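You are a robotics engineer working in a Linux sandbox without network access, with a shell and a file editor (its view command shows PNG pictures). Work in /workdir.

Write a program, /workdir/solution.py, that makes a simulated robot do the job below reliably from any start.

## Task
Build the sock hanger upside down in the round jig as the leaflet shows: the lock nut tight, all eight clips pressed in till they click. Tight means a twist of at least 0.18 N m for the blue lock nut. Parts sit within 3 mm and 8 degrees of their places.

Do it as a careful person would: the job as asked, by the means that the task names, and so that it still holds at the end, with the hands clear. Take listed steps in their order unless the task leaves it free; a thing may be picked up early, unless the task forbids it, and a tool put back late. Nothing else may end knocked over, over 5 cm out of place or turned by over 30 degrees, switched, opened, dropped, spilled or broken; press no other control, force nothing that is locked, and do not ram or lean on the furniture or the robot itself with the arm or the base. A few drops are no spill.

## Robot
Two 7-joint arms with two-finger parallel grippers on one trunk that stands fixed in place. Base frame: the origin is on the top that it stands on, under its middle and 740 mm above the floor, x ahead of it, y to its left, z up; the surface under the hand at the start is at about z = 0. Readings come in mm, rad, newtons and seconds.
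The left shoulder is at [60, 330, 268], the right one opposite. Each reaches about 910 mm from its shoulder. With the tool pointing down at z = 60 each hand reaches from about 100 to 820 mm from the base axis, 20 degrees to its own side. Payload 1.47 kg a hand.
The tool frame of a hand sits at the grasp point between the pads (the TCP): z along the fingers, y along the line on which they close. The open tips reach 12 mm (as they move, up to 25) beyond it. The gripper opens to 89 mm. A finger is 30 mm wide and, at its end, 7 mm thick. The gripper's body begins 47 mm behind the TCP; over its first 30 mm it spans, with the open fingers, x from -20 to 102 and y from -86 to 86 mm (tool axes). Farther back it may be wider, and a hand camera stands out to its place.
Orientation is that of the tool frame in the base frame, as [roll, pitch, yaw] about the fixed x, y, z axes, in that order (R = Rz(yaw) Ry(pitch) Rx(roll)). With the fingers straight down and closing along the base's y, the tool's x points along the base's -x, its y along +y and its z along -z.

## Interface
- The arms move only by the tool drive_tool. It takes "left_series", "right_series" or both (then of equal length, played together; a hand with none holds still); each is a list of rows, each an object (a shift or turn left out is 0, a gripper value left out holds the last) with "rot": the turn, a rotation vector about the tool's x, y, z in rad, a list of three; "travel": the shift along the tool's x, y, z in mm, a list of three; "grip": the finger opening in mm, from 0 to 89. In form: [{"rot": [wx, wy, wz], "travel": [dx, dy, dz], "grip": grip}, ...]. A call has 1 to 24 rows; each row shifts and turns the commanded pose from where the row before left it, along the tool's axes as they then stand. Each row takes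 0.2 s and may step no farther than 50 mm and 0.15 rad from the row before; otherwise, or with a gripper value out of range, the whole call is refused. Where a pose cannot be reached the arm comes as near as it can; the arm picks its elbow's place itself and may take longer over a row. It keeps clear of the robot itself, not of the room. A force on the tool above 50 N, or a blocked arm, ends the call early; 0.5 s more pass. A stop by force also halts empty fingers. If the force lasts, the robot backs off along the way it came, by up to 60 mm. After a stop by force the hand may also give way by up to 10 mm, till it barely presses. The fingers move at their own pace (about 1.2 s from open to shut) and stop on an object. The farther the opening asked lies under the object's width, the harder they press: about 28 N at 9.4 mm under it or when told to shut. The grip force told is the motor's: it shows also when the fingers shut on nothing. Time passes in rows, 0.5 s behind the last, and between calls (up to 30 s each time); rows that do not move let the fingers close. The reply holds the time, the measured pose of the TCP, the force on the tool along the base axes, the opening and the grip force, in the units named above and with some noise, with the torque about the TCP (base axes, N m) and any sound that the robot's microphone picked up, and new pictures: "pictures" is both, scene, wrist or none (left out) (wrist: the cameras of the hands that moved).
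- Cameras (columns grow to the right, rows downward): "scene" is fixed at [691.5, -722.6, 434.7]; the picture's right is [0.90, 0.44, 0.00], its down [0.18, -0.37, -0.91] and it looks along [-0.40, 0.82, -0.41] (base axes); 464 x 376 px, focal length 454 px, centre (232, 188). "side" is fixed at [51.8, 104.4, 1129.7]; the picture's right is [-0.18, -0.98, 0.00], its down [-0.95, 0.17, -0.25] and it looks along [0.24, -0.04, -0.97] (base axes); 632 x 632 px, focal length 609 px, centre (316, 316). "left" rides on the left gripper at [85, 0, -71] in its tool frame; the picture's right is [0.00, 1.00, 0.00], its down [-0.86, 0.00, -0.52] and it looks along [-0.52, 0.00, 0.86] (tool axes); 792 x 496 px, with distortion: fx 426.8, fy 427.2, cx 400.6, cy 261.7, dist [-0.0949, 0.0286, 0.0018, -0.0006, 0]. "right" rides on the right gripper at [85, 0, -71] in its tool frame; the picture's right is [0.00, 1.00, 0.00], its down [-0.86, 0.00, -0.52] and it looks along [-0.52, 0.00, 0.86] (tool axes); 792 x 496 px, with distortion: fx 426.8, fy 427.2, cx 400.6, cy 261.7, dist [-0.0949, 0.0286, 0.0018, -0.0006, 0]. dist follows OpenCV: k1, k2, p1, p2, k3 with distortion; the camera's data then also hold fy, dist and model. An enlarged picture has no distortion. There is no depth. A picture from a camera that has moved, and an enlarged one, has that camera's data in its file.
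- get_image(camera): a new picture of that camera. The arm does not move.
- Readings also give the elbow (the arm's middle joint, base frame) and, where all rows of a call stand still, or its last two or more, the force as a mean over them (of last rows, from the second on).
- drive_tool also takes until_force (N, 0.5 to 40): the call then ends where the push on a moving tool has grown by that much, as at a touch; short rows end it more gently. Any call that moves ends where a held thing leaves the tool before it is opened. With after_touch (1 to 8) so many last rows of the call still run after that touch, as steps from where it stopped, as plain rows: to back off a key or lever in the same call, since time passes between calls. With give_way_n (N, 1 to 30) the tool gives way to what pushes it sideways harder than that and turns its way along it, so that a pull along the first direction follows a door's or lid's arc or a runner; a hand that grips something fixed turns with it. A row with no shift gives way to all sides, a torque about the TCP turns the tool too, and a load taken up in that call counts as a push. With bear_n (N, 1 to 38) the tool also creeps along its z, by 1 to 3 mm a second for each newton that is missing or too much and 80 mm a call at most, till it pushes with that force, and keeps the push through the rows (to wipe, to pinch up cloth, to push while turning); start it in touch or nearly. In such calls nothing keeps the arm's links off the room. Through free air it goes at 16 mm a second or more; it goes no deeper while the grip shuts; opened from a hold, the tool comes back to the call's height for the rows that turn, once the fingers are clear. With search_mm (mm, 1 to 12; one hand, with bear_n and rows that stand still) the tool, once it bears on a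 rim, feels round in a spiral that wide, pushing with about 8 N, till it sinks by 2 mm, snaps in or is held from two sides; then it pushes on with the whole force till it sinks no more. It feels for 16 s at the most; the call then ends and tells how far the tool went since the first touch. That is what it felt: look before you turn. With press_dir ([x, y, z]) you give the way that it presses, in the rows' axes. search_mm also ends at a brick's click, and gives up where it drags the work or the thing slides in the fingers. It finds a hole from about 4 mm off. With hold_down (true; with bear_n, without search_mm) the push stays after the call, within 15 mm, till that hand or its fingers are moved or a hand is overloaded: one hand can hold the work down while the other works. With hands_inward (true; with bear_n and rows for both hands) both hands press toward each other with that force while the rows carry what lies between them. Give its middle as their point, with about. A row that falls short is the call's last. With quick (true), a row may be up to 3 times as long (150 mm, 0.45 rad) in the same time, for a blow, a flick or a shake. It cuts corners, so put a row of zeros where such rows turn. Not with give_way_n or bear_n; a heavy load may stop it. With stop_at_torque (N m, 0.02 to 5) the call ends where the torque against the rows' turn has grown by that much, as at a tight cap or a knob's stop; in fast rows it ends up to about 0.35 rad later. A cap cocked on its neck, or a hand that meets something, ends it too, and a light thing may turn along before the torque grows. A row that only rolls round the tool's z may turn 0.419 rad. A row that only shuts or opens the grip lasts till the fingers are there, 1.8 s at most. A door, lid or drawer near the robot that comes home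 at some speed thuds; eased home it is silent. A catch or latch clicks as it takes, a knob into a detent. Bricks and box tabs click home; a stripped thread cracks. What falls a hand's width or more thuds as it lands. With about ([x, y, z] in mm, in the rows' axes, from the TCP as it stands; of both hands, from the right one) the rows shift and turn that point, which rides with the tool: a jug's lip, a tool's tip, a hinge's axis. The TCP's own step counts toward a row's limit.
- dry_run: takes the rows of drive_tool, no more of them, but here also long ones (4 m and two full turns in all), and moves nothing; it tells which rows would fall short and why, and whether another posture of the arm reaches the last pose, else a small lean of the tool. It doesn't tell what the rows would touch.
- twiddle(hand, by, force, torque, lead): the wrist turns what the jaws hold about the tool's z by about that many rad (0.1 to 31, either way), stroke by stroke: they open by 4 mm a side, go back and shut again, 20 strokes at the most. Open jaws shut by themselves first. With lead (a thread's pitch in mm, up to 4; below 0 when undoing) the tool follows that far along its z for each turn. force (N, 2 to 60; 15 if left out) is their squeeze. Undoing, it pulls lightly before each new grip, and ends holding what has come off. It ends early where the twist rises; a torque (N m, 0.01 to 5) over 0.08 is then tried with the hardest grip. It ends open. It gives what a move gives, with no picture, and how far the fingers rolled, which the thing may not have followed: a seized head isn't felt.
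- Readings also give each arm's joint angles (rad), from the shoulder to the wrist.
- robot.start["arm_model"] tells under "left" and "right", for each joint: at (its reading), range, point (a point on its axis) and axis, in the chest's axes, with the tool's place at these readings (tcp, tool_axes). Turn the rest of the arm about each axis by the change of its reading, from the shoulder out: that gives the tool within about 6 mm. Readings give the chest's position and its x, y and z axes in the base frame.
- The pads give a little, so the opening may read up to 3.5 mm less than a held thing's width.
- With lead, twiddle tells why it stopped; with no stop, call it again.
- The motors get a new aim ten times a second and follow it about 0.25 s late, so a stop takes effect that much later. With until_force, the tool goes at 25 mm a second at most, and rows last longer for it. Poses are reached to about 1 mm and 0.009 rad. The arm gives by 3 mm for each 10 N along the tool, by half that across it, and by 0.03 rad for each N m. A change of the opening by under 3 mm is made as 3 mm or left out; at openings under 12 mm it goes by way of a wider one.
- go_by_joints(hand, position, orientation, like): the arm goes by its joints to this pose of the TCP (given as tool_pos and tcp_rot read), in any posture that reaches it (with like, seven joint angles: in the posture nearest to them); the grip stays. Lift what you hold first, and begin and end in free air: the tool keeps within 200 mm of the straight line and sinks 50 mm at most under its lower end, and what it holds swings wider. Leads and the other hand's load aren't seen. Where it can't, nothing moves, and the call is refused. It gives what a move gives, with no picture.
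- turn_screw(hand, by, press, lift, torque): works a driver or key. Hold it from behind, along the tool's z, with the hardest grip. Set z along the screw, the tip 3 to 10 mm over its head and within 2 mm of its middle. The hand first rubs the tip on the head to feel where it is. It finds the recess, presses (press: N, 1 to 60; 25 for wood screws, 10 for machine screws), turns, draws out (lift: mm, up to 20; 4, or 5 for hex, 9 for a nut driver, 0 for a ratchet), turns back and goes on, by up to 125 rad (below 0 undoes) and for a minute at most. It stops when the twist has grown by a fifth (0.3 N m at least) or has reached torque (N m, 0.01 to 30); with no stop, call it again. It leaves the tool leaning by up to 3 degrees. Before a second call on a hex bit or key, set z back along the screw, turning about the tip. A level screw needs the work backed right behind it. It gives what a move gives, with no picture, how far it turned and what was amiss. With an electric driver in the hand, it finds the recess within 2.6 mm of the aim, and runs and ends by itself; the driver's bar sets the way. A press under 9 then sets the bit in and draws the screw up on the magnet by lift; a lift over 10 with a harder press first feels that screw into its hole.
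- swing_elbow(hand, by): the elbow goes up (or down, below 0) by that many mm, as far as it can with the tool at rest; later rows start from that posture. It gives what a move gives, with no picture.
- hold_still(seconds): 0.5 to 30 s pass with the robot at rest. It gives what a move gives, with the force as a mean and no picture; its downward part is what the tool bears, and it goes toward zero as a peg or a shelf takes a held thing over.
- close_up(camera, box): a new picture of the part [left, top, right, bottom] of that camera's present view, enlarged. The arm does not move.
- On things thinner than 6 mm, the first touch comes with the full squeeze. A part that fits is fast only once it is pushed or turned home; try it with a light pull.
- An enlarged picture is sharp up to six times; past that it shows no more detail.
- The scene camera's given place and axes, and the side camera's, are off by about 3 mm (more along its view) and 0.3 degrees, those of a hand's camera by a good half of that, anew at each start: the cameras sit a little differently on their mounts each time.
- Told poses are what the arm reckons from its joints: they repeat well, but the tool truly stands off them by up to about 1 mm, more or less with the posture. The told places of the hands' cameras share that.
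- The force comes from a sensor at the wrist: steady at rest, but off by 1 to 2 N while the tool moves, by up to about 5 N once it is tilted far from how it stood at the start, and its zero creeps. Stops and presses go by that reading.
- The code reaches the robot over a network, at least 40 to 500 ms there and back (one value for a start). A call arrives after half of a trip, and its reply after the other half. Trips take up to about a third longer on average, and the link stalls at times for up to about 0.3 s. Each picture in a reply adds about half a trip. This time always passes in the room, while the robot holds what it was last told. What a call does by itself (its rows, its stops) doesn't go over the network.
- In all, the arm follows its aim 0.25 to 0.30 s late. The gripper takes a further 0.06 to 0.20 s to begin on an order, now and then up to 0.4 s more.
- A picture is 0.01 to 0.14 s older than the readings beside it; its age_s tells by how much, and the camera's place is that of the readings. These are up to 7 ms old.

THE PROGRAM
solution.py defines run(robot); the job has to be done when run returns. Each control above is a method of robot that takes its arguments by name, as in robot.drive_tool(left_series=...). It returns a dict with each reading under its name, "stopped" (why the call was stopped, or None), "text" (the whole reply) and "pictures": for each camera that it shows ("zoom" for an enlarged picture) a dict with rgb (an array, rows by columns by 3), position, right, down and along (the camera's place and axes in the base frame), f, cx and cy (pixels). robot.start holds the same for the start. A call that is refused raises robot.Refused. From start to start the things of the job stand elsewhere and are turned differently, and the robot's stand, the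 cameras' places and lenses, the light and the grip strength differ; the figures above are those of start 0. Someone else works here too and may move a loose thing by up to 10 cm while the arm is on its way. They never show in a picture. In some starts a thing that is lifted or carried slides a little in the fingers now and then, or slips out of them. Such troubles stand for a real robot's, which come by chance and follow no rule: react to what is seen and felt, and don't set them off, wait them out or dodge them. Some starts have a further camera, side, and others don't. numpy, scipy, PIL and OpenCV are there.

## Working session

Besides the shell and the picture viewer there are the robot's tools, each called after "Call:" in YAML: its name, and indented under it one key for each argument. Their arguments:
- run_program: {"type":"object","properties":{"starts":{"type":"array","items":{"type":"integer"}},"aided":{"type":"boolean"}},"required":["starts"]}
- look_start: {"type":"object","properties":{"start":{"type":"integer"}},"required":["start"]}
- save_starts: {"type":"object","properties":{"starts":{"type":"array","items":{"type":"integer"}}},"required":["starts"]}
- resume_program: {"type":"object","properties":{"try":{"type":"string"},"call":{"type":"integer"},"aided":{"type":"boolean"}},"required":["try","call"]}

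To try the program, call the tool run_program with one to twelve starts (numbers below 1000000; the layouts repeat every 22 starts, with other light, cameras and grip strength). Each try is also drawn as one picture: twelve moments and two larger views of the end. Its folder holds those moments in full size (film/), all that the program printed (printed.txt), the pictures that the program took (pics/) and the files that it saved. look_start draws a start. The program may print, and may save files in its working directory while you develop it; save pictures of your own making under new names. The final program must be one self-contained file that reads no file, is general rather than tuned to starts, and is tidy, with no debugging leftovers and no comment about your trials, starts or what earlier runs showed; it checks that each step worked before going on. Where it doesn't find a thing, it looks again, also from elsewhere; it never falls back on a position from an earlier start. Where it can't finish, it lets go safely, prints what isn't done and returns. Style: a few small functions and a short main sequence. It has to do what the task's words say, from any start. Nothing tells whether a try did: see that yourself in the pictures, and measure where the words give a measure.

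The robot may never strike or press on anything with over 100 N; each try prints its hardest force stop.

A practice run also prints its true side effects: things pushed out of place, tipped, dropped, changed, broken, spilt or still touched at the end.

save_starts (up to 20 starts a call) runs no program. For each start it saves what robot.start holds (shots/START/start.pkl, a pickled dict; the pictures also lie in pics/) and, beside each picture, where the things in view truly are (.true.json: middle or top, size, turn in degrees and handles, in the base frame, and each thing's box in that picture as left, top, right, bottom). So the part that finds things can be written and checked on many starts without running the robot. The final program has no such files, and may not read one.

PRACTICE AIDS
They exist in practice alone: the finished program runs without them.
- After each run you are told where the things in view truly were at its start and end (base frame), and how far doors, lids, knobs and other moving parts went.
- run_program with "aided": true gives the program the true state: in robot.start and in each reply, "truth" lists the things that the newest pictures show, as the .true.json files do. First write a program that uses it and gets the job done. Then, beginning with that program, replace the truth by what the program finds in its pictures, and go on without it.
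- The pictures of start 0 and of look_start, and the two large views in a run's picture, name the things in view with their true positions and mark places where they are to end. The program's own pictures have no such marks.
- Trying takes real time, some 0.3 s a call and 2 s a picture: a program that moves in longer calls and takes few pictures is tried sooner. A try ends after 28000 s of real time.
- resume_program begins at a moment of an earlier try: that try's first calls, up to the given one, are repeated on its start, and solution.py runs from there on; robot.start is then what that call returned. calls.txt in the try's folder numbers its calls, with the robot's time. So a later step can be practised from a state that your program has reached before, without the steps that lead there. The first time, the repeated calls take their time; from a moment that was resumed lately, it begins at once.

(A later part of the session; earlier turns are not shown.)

```bash
cd /workdir; cat dev/p5_kinds.py dev/p7_job.py
```

```text
# ---------------------------------------------------------------- the parts and how to take them

@dataclass(eq=False)
class Grasp:
    """Tool poses in a part's frame: where the fingers shut, and where the tool sits once they have."""
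    shut: np.ndarray
    sits: np.ndarray
    width: float
    opening: float
    cost: float


@dataclass(eq=False)
class Kind:
    """A kind of part and the side of the hand that fits it.

    It waits at the height rest in its holder, if it has one, and looks like waiting there. It goes in from entry
    above its seat, and is in once it stands less than proud above it. tumbled lists (stance, grasps) for the
    other ways in which it can lie.
    """
    name: str
    count: int
    side: str
    colour: str
    shape: Shape
    entry: float
    proud: float
    grasps: list
    tumbled: list
    rest: float = 0.0
    holder: Shape = None
    waiting: Shape = None

    def __post_init__(self):
        self.waiting = self.waiting or self.shape
        self.stances = [np.eye(4)] + [stance for stance, _ in self.tumbled]


@dataclass(eq=False)
class Part:
    """A part and its pose; a stray one has been in the hand and doesn't lie where it first waited."""
    kind: Kind
    pose: np.ndarray
    stray: bool = False

    @property
    def middle(self):
        return apply(self.pose, self.kind.shape.middle)

    @property
    def upright(self):
        return tilt_of(self.pose) < 0.7

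    @property
    def grasps(self):
        ways = [(np.eye(4), self.kind.grasps)] + self.kind.tumbled
        return [grasp for stance, grasps in ways if tilt_of(self.pose @ inv(stance)) < 0.9 for grasp in grasps]


@dataclass(eq=False)
class Load:
    """A part in the fingers; held is its pose in the tool frame."""
    kind: Kind
    grasp: Grasp
    held: np.ndarray


def grasp_of(point, heading, width, play, lean=0.0, roll=0.0, cost=0.0, stance=np.eye(4)):
    """The grasp over a point whose lowest finger corner stays at the height of that point."""
    opening = width + 2 * play
    rise = 15 * abs(np.sin(lean)) + (opening / 2 + 7) * abs(np.sin(roll))
    tips, leaning = inv(stance) @ raised(tool_down(point, heading), rise), backed(pose_of(turn=(0, lean, 0)), tip_reach(width))
    return Grasp(tips @ pose_of(turn=(roll, 0, 0)) @ leaning, tips @ leaning, width, opening, cost + rise / 2 + 4 * abs(roll))


def tumbled(shape, angles, contact, width, floor, headings=BOTH_WAYS, leans=(0, 16, -16, -28, 40, 50, 57)):
    """A stance, given by Euler angles in degrees, and its grasps with a finger corner under the contact point."""
    stance = pose_of(turn=Rotation.from_euler("zyx", angles, degrees=True).as_rotvec())
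    stance[2, 3] = -apply(stance, shape.vertices)[:, 2].min()
    point, grasps = apply(stance, contact) * (1, 1, 0), []
    for heading, lean, extra in product(headings, np.radians(leans), (0, 2.5)):
        ahead = 15 * np.cos(lean) * np.clip(lean / 0.5, -1, 1) * unit(heading)
        grasps.append(grasp_of(point + ahead + (0, 0, floor + extra), heading, width, 5, lean, cost=extra, stance=stance))
    return stance, grasps


def arm_kind(colour):
    shape, end, places = ARMS[colour], arm_length(colour), (53, 42, 62) if colour == "teal" else (27,)
    leans, rolls = np.radians([0, 8, -8, 16, -16, 24, -24, 32]), np.radians([0, 7, -7, 14, -14, 20, -20])
    grasps = [grasp_of((x, 0, 1.3), heading, 8, 5, lean, roll, cost=0.3 * (x != places[0]) + 0.5 * (heading == 0))
              for x, heading, lean, roll in product(places, BOTH_WAYS, leans, rolls)]
    ways = [tumbled(shape, (0, 0, roll), (end, 0, 7.5), width, floor, leans=(0, 16, -16))
            for roll, width, floor in ((90, 15, 12), (-90, 15, 12), (180, 17.6, 10))]
    return Kind(colour + " arm", 4, "left", colour, shape, 7, 2.5, grasps, ways)


ARM_KINDS = {colour: arm_kind(colour) for colour in ARMS}
HOOKS = Kind("hook", 1, "right", "pale", HOOK, 53, 8,
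             [grasp_of((0, 0, 14.5), heading, 10.8, 9) for heading in BOTH_WAYS],
             [tumbled(HOOK, (yaw, 79, 0), (0, 0, 26), 10.8, 7) for yaw in (90, -90)], JIG_TOP, STAND_BLOCK, STAND)
HUBS = Kind("hub", 1, "right", "pale", HUB, 34, 4,
            [grasp_of((0, 0, 1.3), heading, 58.8, 7, lean) for heading in TWELFTHS for lean in np.radians([0, 12, 24])],
            [tumbled(HUB, (0, 180, 0), (0, 0, 5), 58.8, 2, TWELFTHS), tumbled(HUB, (0, 90, 0), (0, 0, 5), 58.8, 20)])
NUTS = Kind("lock nut", 1, "left", "blue", NUT, 17, 12.5,
            [grasp_of((0, 0, 6), heading, 29, 8, lean) for heading in TWELFTHS for lean in np.radians([0, 12, 24])],
            [tumbled(NUT, (0, 180, 0), (0, 0, 2), 54.6, 8, TWELFTHS), tumbled(NUT, (0, 127, 0), (0, 0, 2), 54.6, 12, TWELFTHS)])
CLIPS = Kind("clip", 8, "right", "yellow", CLIP, 10, 7,
             [grasp_of((0, 0, 13), heading, 11.8 + abs(np.sin(heading)), 6, lean, cost=0.5 * abs(np.sin(heading)))
              for heading in QUARTERS for lean in np.radians([0, 8, -8, 16, -16, 24, -24, 30])],
             [tumbled(CLIP, (yaw, 90, 0), (0, 0, 25), 11.8, 1.8) for yaw in (0, 90, 180, 270)], TRAY_TOP, TRAY_CELL)


# ---------------------------------------------------------------- the job

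HUB_SEAT, NUT_SEAT, NUT_FLANGE, PITCH, TWIST = 62.0, 80.0, 84.0, 1.5, 0.26


def fit_hook(bench, kind):
    seat = fetch(bench, kind, [level((0, 0, JIG_TOP), yaw) for yaw in BOTH_WAYS])
    insert(bench, lambda: seat)
    release(bench, seat)


def fit_hub(bench, kind):
    """Sets the hub on the hook's square, and slides both to the middle of the slot."""
    hook, = of_kind(bench.built, HOOKS)
    seat = fetch(bench, kind, [level((0, 0, HUB_SEAT), yaw) for yaw in QUARTERS])
    insert(bench, lambda: level((*hook.pose[:2, 3], HUB_SEAT), yaw_of(seat) + wrap(yaw_of(hook.pose), np.pi / 2) / 2), [hook])
    hand = bench.hand
    hand.move(raised(hand.jig @ seat, 0.5) @ inv(hand.load.held), step=1)
    hook.pose[:2, 3] = 0
    release(bench, seat)


def arm_seat(spoke, hub=np.eye(4)):
    """An arm's seat, from its pin on the hub through its fork on the jig."""
    outward = spoke * np.pi / 4
    pin = hub[:3, 3] + PIN_CIRCLE * unit(outward + wrap(yaw_of(hub), np.pi / 2))
    fork = (PIN_CIRCLE + arm_length(spoke_colour(spoke)) - 19) * unit(outward)
    return level((*pin[:2], REST_TOP), bearing(fork - pin))


def spoke_of(pose):
    return round(bearing(pose[:3, 3]) / (np.pi / 4)) % 8


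def fit_arm(bench, kind):
    hub, = of_kind(bench.built, HUBS)
    free = {spoke for spoke in range(8) if spoke_colour(spoke) == kind.colour} - {spoke_of(arm.pose) for arm in of_kind(bench.built, kind)}
    spoke = spoke_of(fetch(bench, kind, [arm_seat(spoke, hub.pose) for spoke in free]))
    insert(bench, lambda: arm_seat(spoke, hub.pose), [hub])
    release(bench, arm_seat(spoke, hub.pose))


def over_nut(hand, tips):
    """The tool pose over the jig's middle, its tips at a height, whose fingers centre the nut along the slot."""
    poses = [hand.jig @ tool_down((0, 0, tips + tip_reach(29)), heading) for heading in (np.pi / 2, -np.pi / 2)]
    return min(poses, key=lambda pose: abs(hand.twist(pose)))


def tighten(hand):
    """Runs the nut down till it takes the twist, then feels its flange; tells whether it is down and tight."""
    for turns in (1, 2, 2, 1.5, 1, 1, 1):
        reply = hand.call("twiddle", hand=hand.side, by=turns * 2 * np.pi, lead=PITCH, torque=TWIST)
        hand.move(over_nut(hand, (hand.pose - hand.jig)[2, 3] - tip_reach(29)), step=3)
        if "rose to the torque" in reply["text"]:
            hand.move(over_nut(hand, NUT_FLANGE - 5), step=1, until_force=3)
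            flange = (hand.pose - hand.jig)[2, 3] - tip_reach(hand.width)
            log("flange", flange)
            hand.move(over_nut(hand, flange + 2), step=3)
            return flange < NUT_FLANGE + 1.6
    return False


def fit_nut(bench, kind):
    hub, = of_kind(bench.built, HUBS)
    seat = fetch(bench, kind, [level((0, 0, NUT_SEAT), yaw) for yaw in TWELFTHS])
    insert(bench, lambda: level((*hub.pose[:2, 3], NUT_SEAT), yaw_of(seat)))
    hand = bench.hand
    load, hand.load = hand.load, None
    if lean_of(hand.pose) > 0.03:
        hand.grip(50)
        hand.move(backed(hand.pose, 25), step=8)
        bench.go(over_nut(hand, NUT_FLANGE + 11))
    if not tighten(hand):
        hand.call("twiddle", hand=hand.side, by=-31, lead=-PITCH)
        hand.grip(50)
        bench.lost_at = hand.jig[:3, 3]
        raise Trouble("the lock nut did not run down")
    hand.load = load
    release(bench, seat, fast=True)


def socket_of(arm):
    return arm.pose @ pose_of((arm_length(arm.kind.colour), 0, 15))


def press(hand):
    """Presses the held clip, ever harder, till it clicks; tells whether it did."""
    for force in (12, 18, 24, 30, 34, 38):
        if "snap" not in hand.heard:
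            hand.bear(force, give_way_n=1.5)
    return "snap" in hand.heard


def fit_clip(bench, kind):
    """Fits a clip in a free socket. One that has fallen over is first stood in a socket, to be taken from above."""
    taken = {spoke_of(clip.pose) for clip in of_kind(bench.built, kind)}
    arms = {spoke_of(arm.pose): arm for arm in bench.built if arm.kind in ARM_KINDS.values() and spoke_of(arm.pose) not in taken}
    bench.find(kind)
    lying = not all(clip.upright for clip in of_kind(bench.loose, kind))
    seat = fetch(bench, kind, [socket_of(arm) @ level((0, 0, 0), yaw) for arm in arms.values() for yaw in (TWELFTHS if lying else BOTH_WAYS)])
    hand, arm = bench.hand, arms[spoke_of(seat)]
    hand.heard = ""
    insert(bench, lambda: level(socket_of(arm)[:3, 3], yaw_of(seat)), [arm])
    seat = level(socket_of(arm)[:3, 3], yaw_of(seat))
    if lying and "snap" not in hand.heard:
        bench.lost_at = apply(hand.jig, seat[:3, 3])
        let_go(hand)
        return fit_clip(bench, kind)
    if not press(hand):
        raise Trouble("the clip did not click")
    release(bench, seat, fast=True)


STEPS = {HOOKS: fit_hook, HUBS: fit_hub, ARM_KINDS["teal"]: fit_arm, ARM_KINDS["orange"]: fit_arm, NUTS: fit_nut, CLIPS: fit_clip}
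ORDER = list(STEPS)


def install(bench, kind):
    """Fits one more part of a kind, and recovers from what goes wrong on the way."""
    for _ in range(8):
        try:
            if bench.hand and bench.hand.load:
                lay_down(bench)
            hand = bench.use(kind.side)
            kinds = [other for other in ORDER if other.side == kind.side]
            if not any(part.kind in kinds for part in bench.loose + bench.built) and bench.lost_at is None:
                bench.survey(kinds)
            return STEPS[kind](bench, kind)
        except (Trouble, bench.refusal) as trouble:
            print(f"Trying again: {trouble}.")
            if isinstance(trouble, Dropped):
                bench.lost_at = bench.hand.pose[:3, 3]
    raise Trouble(f"the {kind.name} could not be fitted")


def finish(bench):
    """Centres the hanger again, proves the nut's twist and looks the work over; tells what is amiss."""
    hand = bench.use("right")
    for _ in range(2):
        hand.grip(48)
        bench.go(over_nut(hand, NUT_FLANGE + 25))
        hand.move(over_nut(hand, NUT_FLANGE + 2), step=4, until_force=4)
        faults = [] if tighten(hand) else ["the lock nut is not tight"]
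        hand.move(backed(hand.pose, 45), step=10)
        parts = [part for part in bench.built if part.kind not in (HOOKS, HUBS)]
        scores = bench.measure(bench.views_round(apply(hand.jig, (0, 0, 85)), 280), parts)[1]
        faults += [f"a {part.kind.name} is out of place" for part, score in zip(parts, scores)
                   if score < 0.4 or not sits(part, place_of(part), 2.6)]
        log("FINAL", [(p.kind.name[0], round(s, 2), *(p.middle - apply(place_of(p), p.kind.shape.middle))[:2].round(1).tolist()) for p, s in zip(parts, scores)])
        if not faults:
            break
    return faults


def place_of(part):
    """Where the leaflet wants an arm, a clip or the nut."""
    spoke = spoke_of(part.pose)
    if part.kind is CLIPS:
        return arm_seat(spoke) @ pose_of((arm_length(spoke_colour(spoke)), 0, 15))
    return level((0, 0, NUT_SEAT)) if part.kind is NUTS else arm_seat(spoke)


def leave(bench):
    """Lets go of what is in hand and takes the hand away."""
    hand = bench.hand
    try:
        if hand.load:
            lay_down(bench)
    except (Trouble, bench.refusal):
        hand.load = None
        hand.grip(89)
    try:
        hand.park()
    except (Trouble, bench.refusal) as trouble:
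        print(f"The hand could not be parked: {trouble}.")


def run(robot):
    bench = Bench(robot)
    try:
        for kind in ORDER:
            for _ in range(kind.count):
                install(bench, kind)
        faults = finish(bench)
    except (Trouble, robot.Refused) as trouble:
        faults = [str(trouble)] + [f"{kind.count - len(of_kind(bench.built, kind))} x {kind.name} not fitted"
                                   for kind in ORDER if len(of_kind(bench.built, kind)) < kind.count]
    leave(bench)
    print("Not done: " + "; ".join(faults) + "." if faults else "The sock hanger is built.")
```

```bash
cd /workdir; cat dev/p6_bench.py
```

```text
# ---------------------------------------------------------------- finding the jig

def find_jig(hand):
    """The jig's rough pose, from the first picture that shows it well."""
    for y in (None, 0, 200, -100):
        if y is not None:
            hand.travel(tool_down((450, y * hand.sign, 330), 0), 300)
        pose, score = spot_jig(hand.look())
        if score > 0.7:
            return pose
    raise Trouble("the jig was not found")


def calibrate(hand, jig, clear):
    """Looks at the jig from all sides, and fits its pose together with the camera's mounting error."""
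    views, azimuth = [], bearing(jig[:3, 3] - hand.shoulder)
    for twist, aside, distance in ((-2.1, -60, 200), (-1.0, 60, 260), (0, -60, 260), (1.0, 60, 190), (2.1, 0, 220)):
        point = apply(jig, (0, 0, JIG_TOP)) + aside * unit(azimuth + twist + np.pi / 2)
        hand.travel(hand.viewpoint(point, distance, azimuth + twist), clear)
        views.append(hand.look())
    guesses = [[fit([view], JIG, jig @ level((0, 0, 0), yaw), reach=8) for view in views] for yaw in (0, np.pi / 2)]
    fits = max(guesses, key=lambda fits: sum(score for _, score in fits))
    if min(score for _, score in fits) < 0.6:
        raise Trouble("the jig could not be measured")
    matches = [match(view, JIG, pose, (), 1.5) for view, (pose, _) in zip(views, fits)]

    def jig_at(values):
        return level(fits[0][0][:3, 3] * (1, 1, 0) + values[:3], yaw_of(fits[0][0]) + values[3])

    def errors(values):
        mounting = pose_of(values[4:7], values[7:])
        gaps = [misfit(view, jig_at(values), m, view.told @ mounting) for view, m in zip(views, matches)]
        return np.r_[softened(np.concatenate(gaps), 0.3), values[2], values[4:7] / 5, values[7:] * 60]
    values = least_squares(errors, np.zeros(10), x_scale=[1, 1, 1, 0.01, 1, 1, 1, 0.01, 0.01, 0.01]).x
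    hand.jig, hand.camera_error = jig_at(values), values[4:]


# ---------------------------------------------------------------- what is where

def of_kind(parts, kind):
    return [part for part in parts if part.kind is kind]


class Bench:
    """What is known of the room: loose parts in the base frame, built ones in the jig's frame."""

    def __init__(self, robot):
        self.hands = {side: Hand(robot, side) for side in ("left", "right")}
        self.fixtures = [(COLUMN, level(place)) for place in [(15, 0, 0)] + [h.shoulder for h in self.hands.values()]]
        self.loose, self.built, self.hand, self.jig = [], [], None, None
        self.vacant, self.shunned, self.lost_at, self.refusal = [], [], None, robot.Refused

    @property
    def clear(self):
        """A height above everything on the table."""
        tops = [apply(part.pose, part.kind.shape.vertices)[:, 2].max() for part in self.loose + self.built]
        return max(tops + [98]) + 15

    def use(self, side):
        """Hands the work over to one hand and takes the other out of its way."""
        hand, first = self.hands[side], self.jig is None
        if hand is not self.hand:
            self.hands["left" if side == "right" else "right"].park()
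            self.hand = hand
        hand.straighten()
        if first:
            self.jig = find_jig(hand)
        if hand.jig is None:
            calibrate(hand, self.jig, self.clear)
        if first:
            self.go(hand.viewpoint(self.jig[:3, 3] + (230, 0, 60), 430, -2.9 * hand.sign))
            leaflet = spot_leaflet(hand.look(), self.jig)
            self.fixtures += [] if leaflet is None else [(LEAFLET, leaflet)]
        return hand

    def go(self, goal):
        self.hand.travel(goal, self.clear)

    def things(self, without=None):
        """Everything that is known to stand in the room, as (shape, pose), the jig first."""
        return ([(JIG, self.hand.jig)] + self.fixtures
                + [(part.kind.holder, part.pose) for part in self.loose if part.kind.holder and not part.stray]
                + [(part.kind.shape, part.pose) for part in self.loose if part is not without]
                + [(part.kind.shape, self.hand.jig @ part.pose) for part in self.built if part is not without])

    def cloud(self, without=None):
        return np.vstack([apply(pose, shape.cloud) for shape, pose in self.things(without)])

    def missing(self, kind):
        return kind.count - len(of_kind(self.built + self.loose, kind))

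    def survey(self, kinds):
        """Looks over the hand's side of the table, from several places if need be, for waiting parts of these kinds."""
        hand, scores = self.hand, {}
        centre, kept = hand.jig[:3, 3], [part for part in self.loose if part.kind not in kinds or part.stray]

        def on_table(point):
            return 40 < point[0] < 720 and abs(point[1]) < 760 and norm((point - centre)[:2]) > 110

        for x, y, heading in ((490, 260, 0), (300, 420, 1.3), (330, 130, -1.2), (520, 120, 0.3), (420, 480, 0.4)):
            hand.travel(tool_down((x, centre[1] + y * hand.sign, 320), heading * hand.sign), 230)
            view = hand.look()
            view.covers += [(JIG, hand.jig)] + [thing for thing in self.fixtures if thing[0] is COLUMN]
            for kind in kinds:
                scores.update((Part(kind, pose), score) for pose, score in spot(view, kind.waiting, kind.colour, kind.rest, on_table))
            self.loose = list(kept)
            for part in sorted(scores, key=scores.get, reverse=True):
                twin = any(norm(part.middle - other.middle) < 16 for other in of_kind(self.loose + self.vacant, part.kind))
                if not twin and self.missing(part.kind) > 0:
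                    self.loose.append(part)
            if not any(self.missing(kind) for kind in kinds):
                break

    def views_round(self, point, distance=260):
        """Pictures of a point from up to four sides."""
        hand, cloud, views = self.hand, self.cloud(), []
        hand.grip(89)
        for twist in sorted((-2.1, -0.7, 0.7, 2.1), reverse=bool(hand.twist(hand.pose) > 0)):
            poses = (hand.viewpoint(point, distance + more, bearing(point - hand.shoulder) + twist) for more in (0, 80, 160))
            pose = next((pose for pose in poses if strain(hand, pose, 89, cloud) < 5 and hand.reaches(pose, self.clear)), None)
            if pose is not None:
                self.go(pose)
                views.append(hand.look())
        return views

    def search(self, kind, point):
        """Looks round a point for a part that may lie in any way; tells whether it found one."""
        views = self.views_round(np.array([*point[:2], 45]))
        pose, score = spot_fallen(views, kind.shape, kind.colour, kind.stances, point, self.things()) if views[1:] else (None, 0)
        if score > 0.45:
            self.loose.append(Part(kind, pose, stray=True))
        return score > 0.45

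    def find(self, kind):
        """Makes sure that a loose part of a kind is known, and first of all one that has just left the hand."""
        lost_at, self.lost_at = self.lost_at, None
        if lost_at is not None and self.missing(kind) and self.search(kind, lost_at):
            return
        if not of_kind(self.loose, kind):
            self.use(kind.side)
            self.survey([kind])
        centre = self.hand.pose[:3, 3] if lost_at is None else lost_at
        places = [self.jig[:3, 3], *lattice((150, 340, 530), range(-570, 571, 190), [0]).reshape(-1, 3)]
        for point in sorted(places, key=lambda point: norm(point - centre)):
            if of_kind(self.loose, kind) and not (lost_at is not None and self.missing(kind) and norm((point - centre)[:2]) < 260):
                return
            self.use(kind.side if point[1] * self.hands[kind.side].sign > -200 else "left" if point[1] > 0 else "right")
            self.search(kind, point)
        if not of_kind(self.loose, kind):
            raise Trouble(f"no {kind.name} was found")

    def inspect(self, part, view):
        """Measures a waiting part from close by; False if it isn't where it was."""
        kind, middle = part.kind, level(part.middle)
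        covers = [thing for thing in self.things(part) if thing[0] is not kind.holder]
        turns = {CLIPS: np.arange(-3, 5) * np.pi / 8, HOOKS: [0]}.get(kind, BOTH_WAYS)
        fits = [fit([view], kind.waiting, middle @ level((0, 0, 0), turn) @ inv(middle) @ part.pose, covers=covers) for turn in turns]
        pose, score = max(fits, key=lambda f: f[1] - 0.02 * abs(wrap(yaw_of(f[0]) - yaw_of(part.pose))))
        if score > 0.5:
            part.pose = level((*pose[:2, 3], kind.rest), yaw_of(pose))
        return score > 0.5

    def measure(self, views, parts, load=()):
        """Updates the poses of some built parts from pictures; tells the jig's pose in them and the parts' scores."""
        jig, score = fit(views, JIG, self.hand.jig, (1, 1, 0.3, 0.0005, 0.0005, 0.01), self.things()[1:] + list(load), reach=2)
        jig, scores = jig if score > 0.6 else self.hand.jig, []
        for part in parts:
            shape = HOOK_HEAD if part.kind is HOOKS else part.kind.shape
            pose, score = fit(views, shape, jig @ part.pose, (3, 3, 0.02, 0.001, 0.001, 0.1), self.things(part)[1:] + list(load), reach=3)
            if score > 0.45:
                part.pose = inv(jig) @ pose
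            scores.append(score)
        return jig, scores


# ---------------------------------------------------------------- planning

def strain(hand, tool, opening, cloud):
    """How awkward a tool pose is: infinite where it is out of reach or the gripper would touch something."""
    twist, wrist = abs(hand.twist(tool)), hand.wrist(tool)
    folded = np.hypot(norm(wrist[:2]) - 76, wrist[2] - 268) < 141 or norm(wrist[:2]) < 170
    if twist > 2.75 or folded or lean_of(tool) > 1.16 or apply(tool, gripper_corners(opening))[:, 2].min() < 0.7:
        return np.inf
    boxes, points = gripper_boxes(opening), apply(inv(tool), cloud)
    points = points[(abs(points - (0, 0, -135)) < (115, 105, 175)).all(1)][:, None]
    gap = np.maximum(boxes[:, 0] - points, points - boxes[:, 1]).max(2).min(initial=12)
    return np.inf if gap < 0.9 else 4 / gap + 4 * max(twist - 2.2, 0) + 10 * max(lean_of(tool) - 0.6, 0)


def set_downs(kind, grasp, held):
    """(cost, tool pose over the origin) for letting a part go on the table; best where it comes to stand upright."""
    options, corners = [], gripper_corners(grasp.width + 5)
    for axis, angle in product(np.eye(3)[:2], np.radians(range(-64, 65, 4))):
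        tool = tool_down((0, 0, 0), 0) @ pose_of(turn=axis * angle)
        part_low, tool_low = apply(tool @ held, kind.shape.vertices)[:, 2].min(), apply(tool, corners)[:, 2].min() - 0.8
        fall, righting = max(part_low - tool_low, 0), 0 if kind.holder else tilt_of(tool @ held)
        if fall < (35 if axis[1] else 0.5):
            options.append((20 * righting + 0.2 * fall + abs(angle), raised(tool, fall - part_low)))
    return sorted(options, key=lambda option: option[0])


def plan(bench, part, seats=()):
    """The easiest grasp that takes a part, with the easiest of the seats that it can then go to: (grasp, seat) or None."""
    hand, cloud, plans = bench.hand, bench.cloud(part), []
    for grasp in sorted(set(part.grasps) - set(bench.shunned), key=lambda grasp: grasp.cost):
        tool = part.pose @ grasp.shut
        cost = grasp.cost + strain(hand, tool, grasp.opening, cloud)
        if cost == np.inf or any(strain(hand, raised(backed(tool, 50), up), grasp.width + 30, cloud) == np.inf for up in (0, 30)):
            continue
        if len(seats):
            totals = [(cost + strain(hand, hand.jig @ seat @ grasp.sits, grasp.width + 6, cloud), seat) for seat in seats]
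        else:
            totals = [(cost / 4 + more, None) for more, _ in set_downs(part.kind, grasp, inv(grasp.sits))[:1]]
        plans += sorted(((total, grasp, seat) for total, seat in totals if total < np.inf), key=lambda plan: plan[0])[:2]
        if len(plans) >= 10 and not part.stray:
            break
    for _, grasp, seat in sorted(plans, key=lambda plan: plan[0])[:16]:
        goals = [part.pose @ grasp.shut] + ([] if seat is None else [hand.jig @ seat @ grasp.sits])
        if all(hand.reaches(goal, bench.clear) for goal in goals):
            return grasp, seat
    return None


# ---------------------------------------------------------------- taking and putting

FIRM, SLID = (3, 0.5, 0.05, 0.002, 0.002, 0.05), (3, 0.5, 3, 0.01, 0.1, 0.05)


def approach(bench, part, seats, choice):
    """Brings the open fingers before a part, and plans again as long as a close look shows it elsewhere."""
    hand = bench.hand
    for _ in range(3):
        planned = part.pose @ choice[0].shut
        hand.grip(max(choice[0].opening, 45))
        bench.go(backed(planned, 50))
        if not part.stray and not bench.inspect(part, hand.look()):
            bench.vacant.append(part)
            bench.survey([kind for kind in ORDER if kind.side == hand.side and of_kind(bench.loose, kind)])
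            raise Trouble(f"the {part.kind.name} was not where it had been")
        change = inv(planned) @ part.pose @ choice[0].shut
        if norm(change[:3, 3]) < 5 and norm(turn_of(change)) < 0.15:
            return choice
        choice = plan(bench, part, seats)
        if choice is None:
            break
    raise Trouble(f"the {part.kind.name} could not be approached")


def take(bench, part, seats, choice):
    """Picks up a part as planned; tells the seat that it can go to."""
    hand, (grasp, seat) = bench.hand, approach(bench, part, seats, choice)
    goal = part.pose @ grasp.shut
    hand.grip(grasp.opening)
    hand.move(backed(goal, 28), step=10)
    arrived = not hand.move(goal, step=4, until_force=4) and norm((hand.pose - goal)[:3, 3]) < 2.5
    bench.loose.remove(part)
    if arrived:
        hand.grip(0)
    if not arrived or abs(hand.width - grasp.width + 1.2) > 3:
        bench.shunned.append(grasp)
        hand.grip(grasp.opening)
        hand.move(backed(goal, 50), step=10)
        bench.loose += [] if part.stray else [part]
        bench.lost_at = part.middle if part.stray else None
        raise Trouble(f"the fingers did not get the {part.kind.name}")
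    bench.fixtures += [(part.kind.holder, part.pose)] if part.kind.holder and not part.stray else []
    hand.load = Load(part.kind, grasp, inv(grasp.sits))
    lift(hand, part)
    return seat


def lift(hand, part):
    """Lifts a part out of what it stands in, or draws it out from under the jig's rim."""
    corners = apply(part.pose, part.kind.shape.vertices) - hand.jig[:3, 3]
    under = JIG_RADIUS + 8 - norm(corners[:, :2], axis=1).min()
    if under < 0 or corners[:, 2].max() > 44:
        hand.move(raised(hand.pose, max(18, part.kind.entry + 9)), step=6)
    else:
        hand.move(raised(hand.pose, 18 if lean_of(hand.pose) < 0.6 else 4), step=6)
        hand.move(shifted(hand.pose, 1.2 * under * unit(bearing(part.middle - hand.jig[:3, 3]))), step=8)


def lay_down(bench):
    """Lays the held part down in the open, on the side of the hand that fits it."""
    hand, load, cloud = bench.hand, bench.hand.load, bench.cloud()
    spots = lattice(range(200, 601, 40), range(-560, 561, 40), [0]).reshape(-1, 3)
    room = KDTree(cloud[:, :2]).query(spots[:, :2])[0]
    home = hand.jig[:3, 3] + (0, 300 * bench.hands[load.kind.side].sign, 0)
    order = np.argsort(norm(spots - home, axis=1) + norm(spots - hand.shoulder, axis=1).clip(600) - 6 * room.clip(max=load.kind.shape.radius + 60))
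    for (_, tool), spot, twist in product(set_downs(load.kind, load.grasp, load.held), spots[order[:5]], (0, 0.8, -0.8, 1.6, -1.6, 2.4, -2.4)):
        middle = apply(tool @ load.held, load.kind.shape.middle) * (1, 1, 0)
        goal = level(spot, bearing(spot - hand.shoulder) + twist) @ shifted(tool, -middle)
        if strain(hand, goal, load.grasp.width + 5, cloud) < 7 and hand.reaches(goal, bench.clear):
            bench.go(raised(goal, 20))
            hand.move(goal, step=3, until_force=3)
            bench.lost_at = spot
            return let_go(hand)
    raise Trouble(f"there is no room to lay the {load.kind.name} down")


def let_go(hand):
    """Opens the fingers and draws them back."""
    grasp, hand.load = hand.load.grasp, None
    hand.grip(grasp.width + 6)
    if abs(hand.pose[2, 1]) > 0.5:
        hand.move(shifted(hand.pose, -25 * hand.pose[:3, 2] * (1, 1, -0.1)), step=4)
    hand.move(backed(hand.pose, 45), step=10)
    hand.grip(max(45, grasp.opening))


def restage(bench, part):
    """Takes a part that can't go straight to a seat, with either hand, and lays it down better."""
    for side in sorted(bench.hands, key=lambda side: side != part.kind.side):
        bench.use(side)
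        choice = plan(bench, part)
        if choice:
            take(bench, part, (), choice)
            return lay_down(bench)
    bench.shunned = []
    bench.loose.remove(part)
    bench.lost_at = part.middle
    raise Trouble(f"the {part.kind.name} lies where it can't be taken")


def fetch(bench, kind, seats):
    """Picks up a part of a kind, strays and awkward ones first; tells which of the seats it can go to."""
    for _ in range(5):
        bench.find(kind)
        hand = bench.use(kind.side)
        parts = sorted(of_kind(bench.loose, kind), key=lambda part: (not part.stray, norm(part.middle - hand.shoulder)))
        for part in parts[:1] if parts[0].stray else parts:
            choice = plan(bench, part, seats) if part.upright or kind.holder else None
            if choice:
                return take(bench, part, seats, choice)
        restage(bench, parts[0])
    raise Trouble(f"the {kind.name} could not be laid ready")


def measure_load(hand, view):
    """Updates the held part's pose in the tool from a picture, in case it has slid."""
    load, axes = hand.load, level((0, 0, 0), heading_of(hand.pose))
    believed, tips = hand.pose @ load.held, hand.pose @ pose_of((0, 0, 18))
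    flips = [level((0, 0, 0), yaw) for yaw in BOTH_WAYS[:1 + (load.kind is HOOKS)]]
    trials = [(believed, FIRM, 0.2), (believed, SLID, 0)]
    trials += [(raised(tips @ pose_of(turn=(0, pitch, 0)) @ inv(tips) @ believed, -sink), SLID, -0.15)
               for pitch, sink in ((0, 6), (0.17, 2), (-0.17, 2))]
    best, most = believed, 0.45
    for (guess, slack, bonus), flip in product(trials, flips):
        if most < 1 + bonus:
            pose, score = fit([view], load.kind.shape, guess @ flip, slack, reach=4, axes=axes)
            best, most = (pose @ flip, score + bonus) if score + bonus > most else (best, most)
    load.held = inv(hand.pose) @ best


def line_up(bench, seat_of, guides):
    """Measures the held part and its seat from just over it, and sets it before the entry; tells the seat."""
    hand, load, view = bench.hand, bench.hand.load, bench.hand.look()
    measure_load(hand, view)
    jig, _ = bench.measure([view], guides, [(load.kind.shape, hand.pose @ load.held)])
    seat = jig @ seat_of()
    for height in (7, 4.5, 2):
        hand.move(raised(seat, load.kind.entry + height) @ inv(load.held), step=5)
    return seat


def insert(bench, seat_of, guides=()):
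    """Carries the held part over and lowers it into its seat; where it lands on an edge, looks again and feels round.

    seat_of gives the seat in the jig's frame; it may depend on the built parts named as guides.
    """
    hand, load = bench.hand, bench.hand.load
    hover = raised(hand.jig @ seat_of(), load.kind.entry + 12)
    bench.go(hover @ inv(load.held))
    for attempt in range(3):
        seat = line_up(bench, seat_of, guides)
        hand.move(raised(seat, -5) @ inv(load.held), step=2.5, until_force=4)
        if attempt and (hand.pose @ load.held - seat)[2, 3] > load.kind.proud:
            hand.bear(8, search_mm=5)
        log("height", (hand.pose @ load.held - seat)[2, 3])
        if (hand.pose @ load.held - seat)[2, 3] < load.kind.proud:
            return
        hand.move(raised(hand.pose, 6), step=3)
        hand.move(hover @ inv(load.held), step=6)
    raise Trouble(f"the {load.kind.name} does not go in")


def release(bench, seat, fast=False):
    """Lets go of the held part on its seat and checks that it sits there, unless it is known to be fast."""
    hand, part = bench.hand, Part(bench.hand.load.kind, seat)
    let_go(hand)
    bench.built.append(part)
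    score, = bench.measure([hand.look()], [part])[1]
    if not fast and not (score > 0.45 and sits(part, seat, 4)):
        part.pose = seat
        score, = bench.measure(bench.views_round(apply(hand.jig, part.middle), 200), [part])[1]
        if not (score > 0.4 and sits(part, seat, 4)):
            bench.lost_at = apply(hand.jig, bench.built.pop().middle)
            raise Trouble(f"the {part.kind.name} does not sit right")
    bench.vacant, bench.shunned = [], []


def sits(part, seat, within):
    turn = wrap(yaw_of(part.pose) - yaw_of(seat), 2 * np.pi / part.kind.shape.folds)
    return norm(part.middle - apply(seat, part.kind.shape.middle)) < within and abs(turn) < np.radians(7)
```

```bash
cd /workdir; cat dev/dbg.py; cat dev/ev.sh; cat dev/show.py; cat dev/vt.py; ls runs/016_start9 | head -20; ls runs/016_start9/film
```

```text
# ================================================================ development only
import pickle, sys, traceback, time, random
np.set_printoptions(precision=2, suppress=True, linewidth=200)
_print = print
def print(*a): (log if "Trying" in a[0] else _print)(*a)
_log = open("log.txt", "w"); _n = [0, 0]; _drop = {}; _rng = random.Random(1)
def log(*a):
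    _print(*[round(float(x), 2) if isinstance(x, (float, np.floating)) else x for x in a], file=_log, flush=True)
def six(p): return "[%.2f %.2f %.2f | %.2f %.2f %.2f]" % (*p[:3, 3], *np.degrees(turn_of(p)))
_names = {id(v): k for k, v in list(globals().items()) if isinstance(v, Shape)}; _names.update({id(v): k for k, v in ARMS.items()})
_call = Hand.call
def call(self, control, **a):
    try: _call(self, control, **a)
    except Trouble: _n[1] += 1; log("  DROP call", _n[1], self.state["time_s"], self.read("tool_pos"), self.state["text"].split("chest axes")[-1][52:].replace("\n", " ")); raise
    r = self.state; _n[1] += 1
    rows = a.get(self.side + "_series", []); extra = {k: v for k, v in a.items() if "series" not in k and k not in ("press_dir", "hand")}
    snd = [l for l in r["text"].split("\n") if not l.startswith(("left", "right", "chest", "time_s", "head")) and l.strip()]
    if r["stopped"] or snd or set(extra) - {"pictures"} or any(x.get("grip")==0 for x in rows):
        log("  .", self.side[0], r["time_s"], control[:5], len(rows), extra, self.read("tool_pos"), "F", self.read("ft_force"), "T", self.read("torque"), "w", self.width, "J3 %.1f" % self.read("joint angles")[2], " ".join(snd).replace("the force on the tool changed by as much as was asked; the commanded pose now lies on the row's line, as far along as the tool got","TOUCH")[:600])
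    return r
Hand.call = call
_look = Hand.look
def look(self):
    v = _look(self); _n[0] += 1; v.name = "v%03d" % _n[0]
    p = dict(v.lens); p.update(error=self.camera_error, gains=self.gains, tool=self.pose, width=self.width, jig=self.jig)
    p["rgb"] = cv2.imencode(".png", p["rgb"][:, :, ::-1])[1]; pickle.dump(p, open(v.name + ".pkl", "wb"))
    log("look", v.name, self.side, self.state["time_s"], self.read("tool_pos"), "hd %.0f" % np.degrees(heading_of(self.pose)), "J", self.read("joint angles").round(1))
    return v
Hand.look = look
_fit = fit
def fit(views, shape, guess, *a, **k):
    p, s = _fit(views, shape, guess, *a, **k); who = sys._getframe(1).f_code.co_name
    if who not in ("spot", "spot_jig", "calibrate", "spot_fallen"):
        cov = a[1] if len(a) > 1 else k.get("covers", ())
        m = match(views[0], shape, p, cov, .8); g = np.full(len(m[0]), 9.); g[m[3]] = abs(misfit(views[0], p, m))
        pickle.dump((_names.get(id(shape)), p, views[0].project(apply(p, m[0])), g, guess), open(views[0].name + ".fit", "ab"))
        log("   fit", who, _names.get(id(shape)), "%.2f n%d" % (s, len(g)), "d", six(inv(guess) @ p))
    return p, s
def traced(cls, name, after):
    f = getattr(cls, name) if cls else globals()[name]
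    def g(*a, **k):
        t = time.process_time(); r = f(*a, **k); traced.t = time.process_time() - t; after(r, *a, **k); return r
    setattr(cls, name, g) if cls else globals().__setitem__(name, g)
def _fallen(r, views, shape, colour, stances, centre, known):
    pickle.dump(([v.name for v in views], _names[id(shape)], centre, [(_names[id(s)], p) for s, p in known], r), open(views[0].name + ".search", "wb"))
    log("SEARCH", views[0].name, len(views), _names[id(shape)], centre, "score", r[1], "" if r[0] is None else "at %s tilt %.0f" % (apply(r[0], shape.middle), np.degrees(tilt_of(r[0]))), "cpu", traced.t)
traced(None, "spot_fallen", _fallen)
traced(None, "spot_leaflet", lambda r, v, j: log("leaflet", None if r is None else six(r), traced.t))
traced(None, "calibrate", lambda r, h, *a: log("calib", h.side, six(h.jig), h.camera_error[:3], h.camera_error[3:] * 1000))
traced(Bench, "survey", lambda r, b, k: log("survey", [(p.kind.name, *p.middle[:2].round().tolist(), round(np.degrees(yaw_of(p.pose)))) for p in b.loose if p.kind in k]))
traced(None, "release", lambda r, b, *a, **k: log("BUILT", b.built[-1].kind.name, six(b.built[-1].pose)))
traced(None, "plan", lambda r, b, p, s=(): log("plan", p.kind.name, p.middle.round(), len(s), r and "lean %.0f -> %s" % (np.degrees(lean_of(p.pose @ r[0].shut)), "table" if r[1] is None else "%.0f" % np.degrees(lean_of(r[1] @ r[0].sits))), "cpu", traced.t))
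traced(None, "line_up", lambda r, b, *a: log("   over", (b.hand.pose @ b.hand.load.held - r)[:3, 3], np.degrees(turn_of(inv(r) @ b.hand.pose @ b.hand.load.held))))
traced(None, "lay_down", lambda r, b: log("LAID", b.lost_at, "lean %.0f" % np.degrees(lean_of(b.hand.pose))))
def _reaches(r, h, g, *a):
    _n[1] += 1
    if not r: log("   reaches", r, g[:3, 3], "twist %.2f lean %.0f wrist %.0f" % (h.twist(g), np.degrees(lean_of(g)), norm(h.wrist(g)[:2])))
traced(Hand, "reaches", _reaches)
_init = Trouble.__init__
def init(self, *a): _init(self, *a); log("TROUBLE", *a)
Trouble.__init__ = init
_travel = Hand.travel
def travel(self, goal, clear):
    if self.load and sys._getframe(2).f_code.co_name == "insert":
        k = self.load.kind.colour if self.load.kind.colour != "pale" else self.load.kind.name; _drop[k] = _drop.get(k, 0) + 1
        if _drop[k] in DROPS.get(k, ()):
            h = self.height_over(clear, goal); self.move(raised(self.pose, max(h - self.pose[2, 3], 0)))
            w = self.way(self.pose, raised(goal, max(h - goal[2, 3], 0)), 20, True); t = _rng.uniform(0.1, 1.25)
            if t > 1: _travel(self, goal, clear)
            else: self.move(w[int(t * (len(w) - 1))], 40, True)
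            log("TEST DROP", k, t); load, self.load = self.load, None
            self.grip(self.width + 8); self.load = load; self.grip(0)
    return _travel(self, goal, clear)
Hand.travel = travel
_run = run
def run(robot):
    t = time.process_time(); _rng.seed(str(robot.start["left_tool_pos"]))
    try: _run(robot)
    except Exception: log(traceback.format_exc()); print("EXC", traceback.format_exc()[-250:])
    log("cpu", time.process_time() - t)
DROPS = {}
# ev.sh run : short event list
grep -E "TROUBLE|SEARCH|LAID|TEST|DROP call|reaches|FINAL|flange|leaflet|Trace|Error|^cpu|go_by|search_mm|thud|crack" /workdir/runs/$1/log.txt | grep -v "TROUBLE.*slipped" | sed -e "s/[(']//g; s/), /; /g; s/, / /g" | cut -c1-${2:-330}
# show.py run cols scale names...   (overlay of logged fits)
import sys,pickle,cv2,numpy as np,os
run,cols,sc=sys.argv[1],int(sys.argv[2]),float(sys.argv[3]); ims=[]
for n in sys.argv[4:]:
    r=run
    if ':' in n: r,n=n.split(':')
    f=f'/workdir/runs/{r}/v{int(n):03d}'; im=cv2.imdecode(pickle.load(open(f+'.pkl','rb'))['rgb'],1); im=cv2.resize(im,None,fx=sc,fy=sc,interpolation=3 if sc<1 else 2)
    if os.path.exists(f+'.fit') and not os.environ.get('RAW'):
        fh=open(f+'.fit','rb'); fits=[]
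        while True:
            try: fits.append(pickle.load(fh))
            except EOFError: break
        best={}
        for x in fits:
            k=(x[0],tuple((x[1][:2,3]/25).round()))
            if k not in best or (x[3]<.4).mean()>(best[k][3]<.4).mean(): best[k]=x
        for x in best.values():
            for u,e in zip(x[2],x[3]): cv2.circle(im,tuple(np.int32(((u+.5)*sc-.5)*16)),14,(0,255,0) if e<.4 else (0,0,255),-1,16,4)
    cv2.putText(im,f'{r[-7:]} {n}',(4,14),0,.5,(255,255,255),1); ims.append(im)
while len(ims)%cols: ims.append(ims[0]*0)
cv2.imwrite('/tmp/a.png',np.vstack([np.hstack(ims[r:r+cols]) for r in range(0,len(ims),cols)]))
import pickle,json,glob,time,sys
for f in ('p1_base','p2_shapes','p3_vision'): exec(open('/workdir/dev/%s.py'%f).read())
np.set_printoptions(precision=2,suppress=True,linewidth=150)
def draw(view,items,im=None,covers=()):
    im=view.lens['rgb'][:,:,::-1].copy() if im is None else im
    for shape,pose in items:
        m=match(view,shape,pose,covers,.8); g=np.full(len(m[0]),9.); g[m[3]]=abs(misfit(view,pose,m))
        for u,e in zip(view.project(apply(pose,m[0])),g): cv2.circle(im,tuple(np.int32(u*16)),12,(0,255,0) if e<.4 else (0,0,255),-1,16,4)
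    return im
def load(f):
    p=pickle.load(open(f,'rb'))
    if p['rgb'].ndim<3: p['rgb']=cv2.imdecode(p['rgb'],1)[:,:,::-1]
    v=View(p,p['error'],p['gains']); v.covers=[(finger_shape(p['width']),p['tool'])]; return v
def crop(view,items,P,half,size=500,covers=()):
    u=view.project(np.array(P,float)); k=size/(2*half*view.scale(np.array(P,float)))
    M=np.array([[k,0,size/2-k*u[0]],[0,k,size/2-k*u[1]]]); im=cv2.warpAffine(np.ascontiguousarray(view.lens['rgb'][:,:,::-1]),M,(size,size),flags=cv2.INTER_CUBIC)
    for shape,pose in items:
        m=match(view,shape,pose,covers,.8); g=np.full(len(m[0]),9.); g[m[3]]=abs(misfit(view,pose,m))
        for q,e in zip(view.project(apply(pose,m[0])),g): cv2.circle(im,tuple(np.int32((M[:,:2]@q+M[:,2])*16)),24,(0,255,0) if e<.4 else (0,0,255),-1,16,4)
    return im
def fits(f):
    fh=open(f,'rb'); r=[]
    while True:
        try: r.append(pickle.load(fh))
        except EOFError: return r
def tune(make,theta,cases,steps=(.6,.3,.15),free=None):
    """cases: [views, pose, slack, covers]"""
    theta=np.array(theta,float)
    def cost(t,update=False):
        sh=make(*t); tot=0
        for c in cases:
            p,_=fit(c[0],sh,c[1],c[2],c[3],reach=1.2)
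            if update: c[1]=p
            for v in c[0]:
                m=match(v,sh,p,c[3],1.); g=np.full(len(m[0]),1.); g[m[3]]=abs(misfit(v,p,m)).clip(max=1)
                tot+=np.mean(g**2/(g**2+.3**2))
        return tot/len(cases)
    best=cost(theta,True); print('start',best)
    for s in steps:
        for i in range(len(theta)):
            for d in (1,-1):
                while True:
                    t=theta.copy(); t[i]+=d*s*(1 if free is None else free[i]); c=cost(t)
                    if c<best-1e-4: theta,best=t,c
                    else: break
        best=cost(theta,True); print(s,round(best,3),theta,flush=True)
    return theta
calls.txt
film
film.png
log.txt
pics
printed.txt
solution.py
v001.pkl
v002.pkl
v003.pkl
v004.pkl
v005.pkl
v006.pkl
v007.pkl
v008.pkl
v009.fit
v009.pkl
v010.fit
v010.pkl
v011.fit
00_0s.png
01_37s.png
02_72s.png
03_108s.png
04_153s.png
05_218s.png
06_340s.png
07_483s.png
08_715s.png
09_835s.png
10_976s.png
11_1087s.png
```

```bash
cd /workdir; sh dev/ev.sh 016_start9 400 | cut -c1-220 | head -120
```

```text
leaflet [571.30 189.55 0.02 | 0.00 0.00 12.00] 0.72
   reaches False [182.65 367.51  32.1 ] twist 1.26 lean 21 wrist 218
   reaches False [182.65 367.51  32.1 ] twist 1.26 lean 21 wrist 218
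   reaches False [182.65 367.51  32.1 ] twist -1.88 lean 21 wrist 218
   reaches False [182.65 367.51  32.1 ] twist -1.88 lean 21 wrist 218
   reaches False [179.9  363.07  33.41] twist 0.94 lean 28 wrist 218
   reaches False [179.9  363.07  33.41] twist 0.94 lean 28 wrist 218
   reaches False [182.73 359.91  33.46] twist 1.15 lean 25 wrist 225
   reaches False [182.73 359.91  33.46] twist 1.15 lean 25 wrist 225
   reaches False [176.84 366.01  32.22] twist -2.42 lean 33 wrist 217
   reaches False [176.84 366.01  32.22] twist -2.42 lean 33 wrist 217
flange 83.93
  . r 948.5 go_by 0 {position: [329.4 -450.3 280.2] orientation: [-3.138 -0.002 -0.004] like: [np.float64-0.4234082689288568; -0.65 0 2.4 0 1.35 np.float64-0.4194154542621602)]} [ 329.8 -450.2  280. ] F [-0.6  0.8 -1.1] 
flange 86.9
FINAL [t 0.34 -2.0 1.9; t 0.54 1.7 2.9; t 0.17 -2.8 0.2; t 0.13 0.4 -1.0; o 0.38 -2.0 -0.4; o 0.24 -0.6 0.8; o 0.34 -1.0 1.4; o 0.23 -2.5 -1.3; l 0.25 -3.5 -0.2; c 0.27 -1.5 0.9; c 0.73 -1.4 3.1; c 0.21 -2.9 0.4; c 0.12 
flange 84.22
FINAL [t 0.41 -2.0 1.9; t 0.44 1.7 2.9; t 0.32 -2.8 0.2; t 0.11 0.4 -1.0; o 0.44 -2.0 -0.4; o 0.42 -0.6 0.8; o 0.46 0.4 0.4; o 0.46 0.5 0.5; l 0.68 0.7 -0.2; c 0.77 1.3 1.2; c 0.78 -1.2 1.6; c 0.59 1.2 -0.7; c 0.04 -1.6 
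cpu 34.74
```

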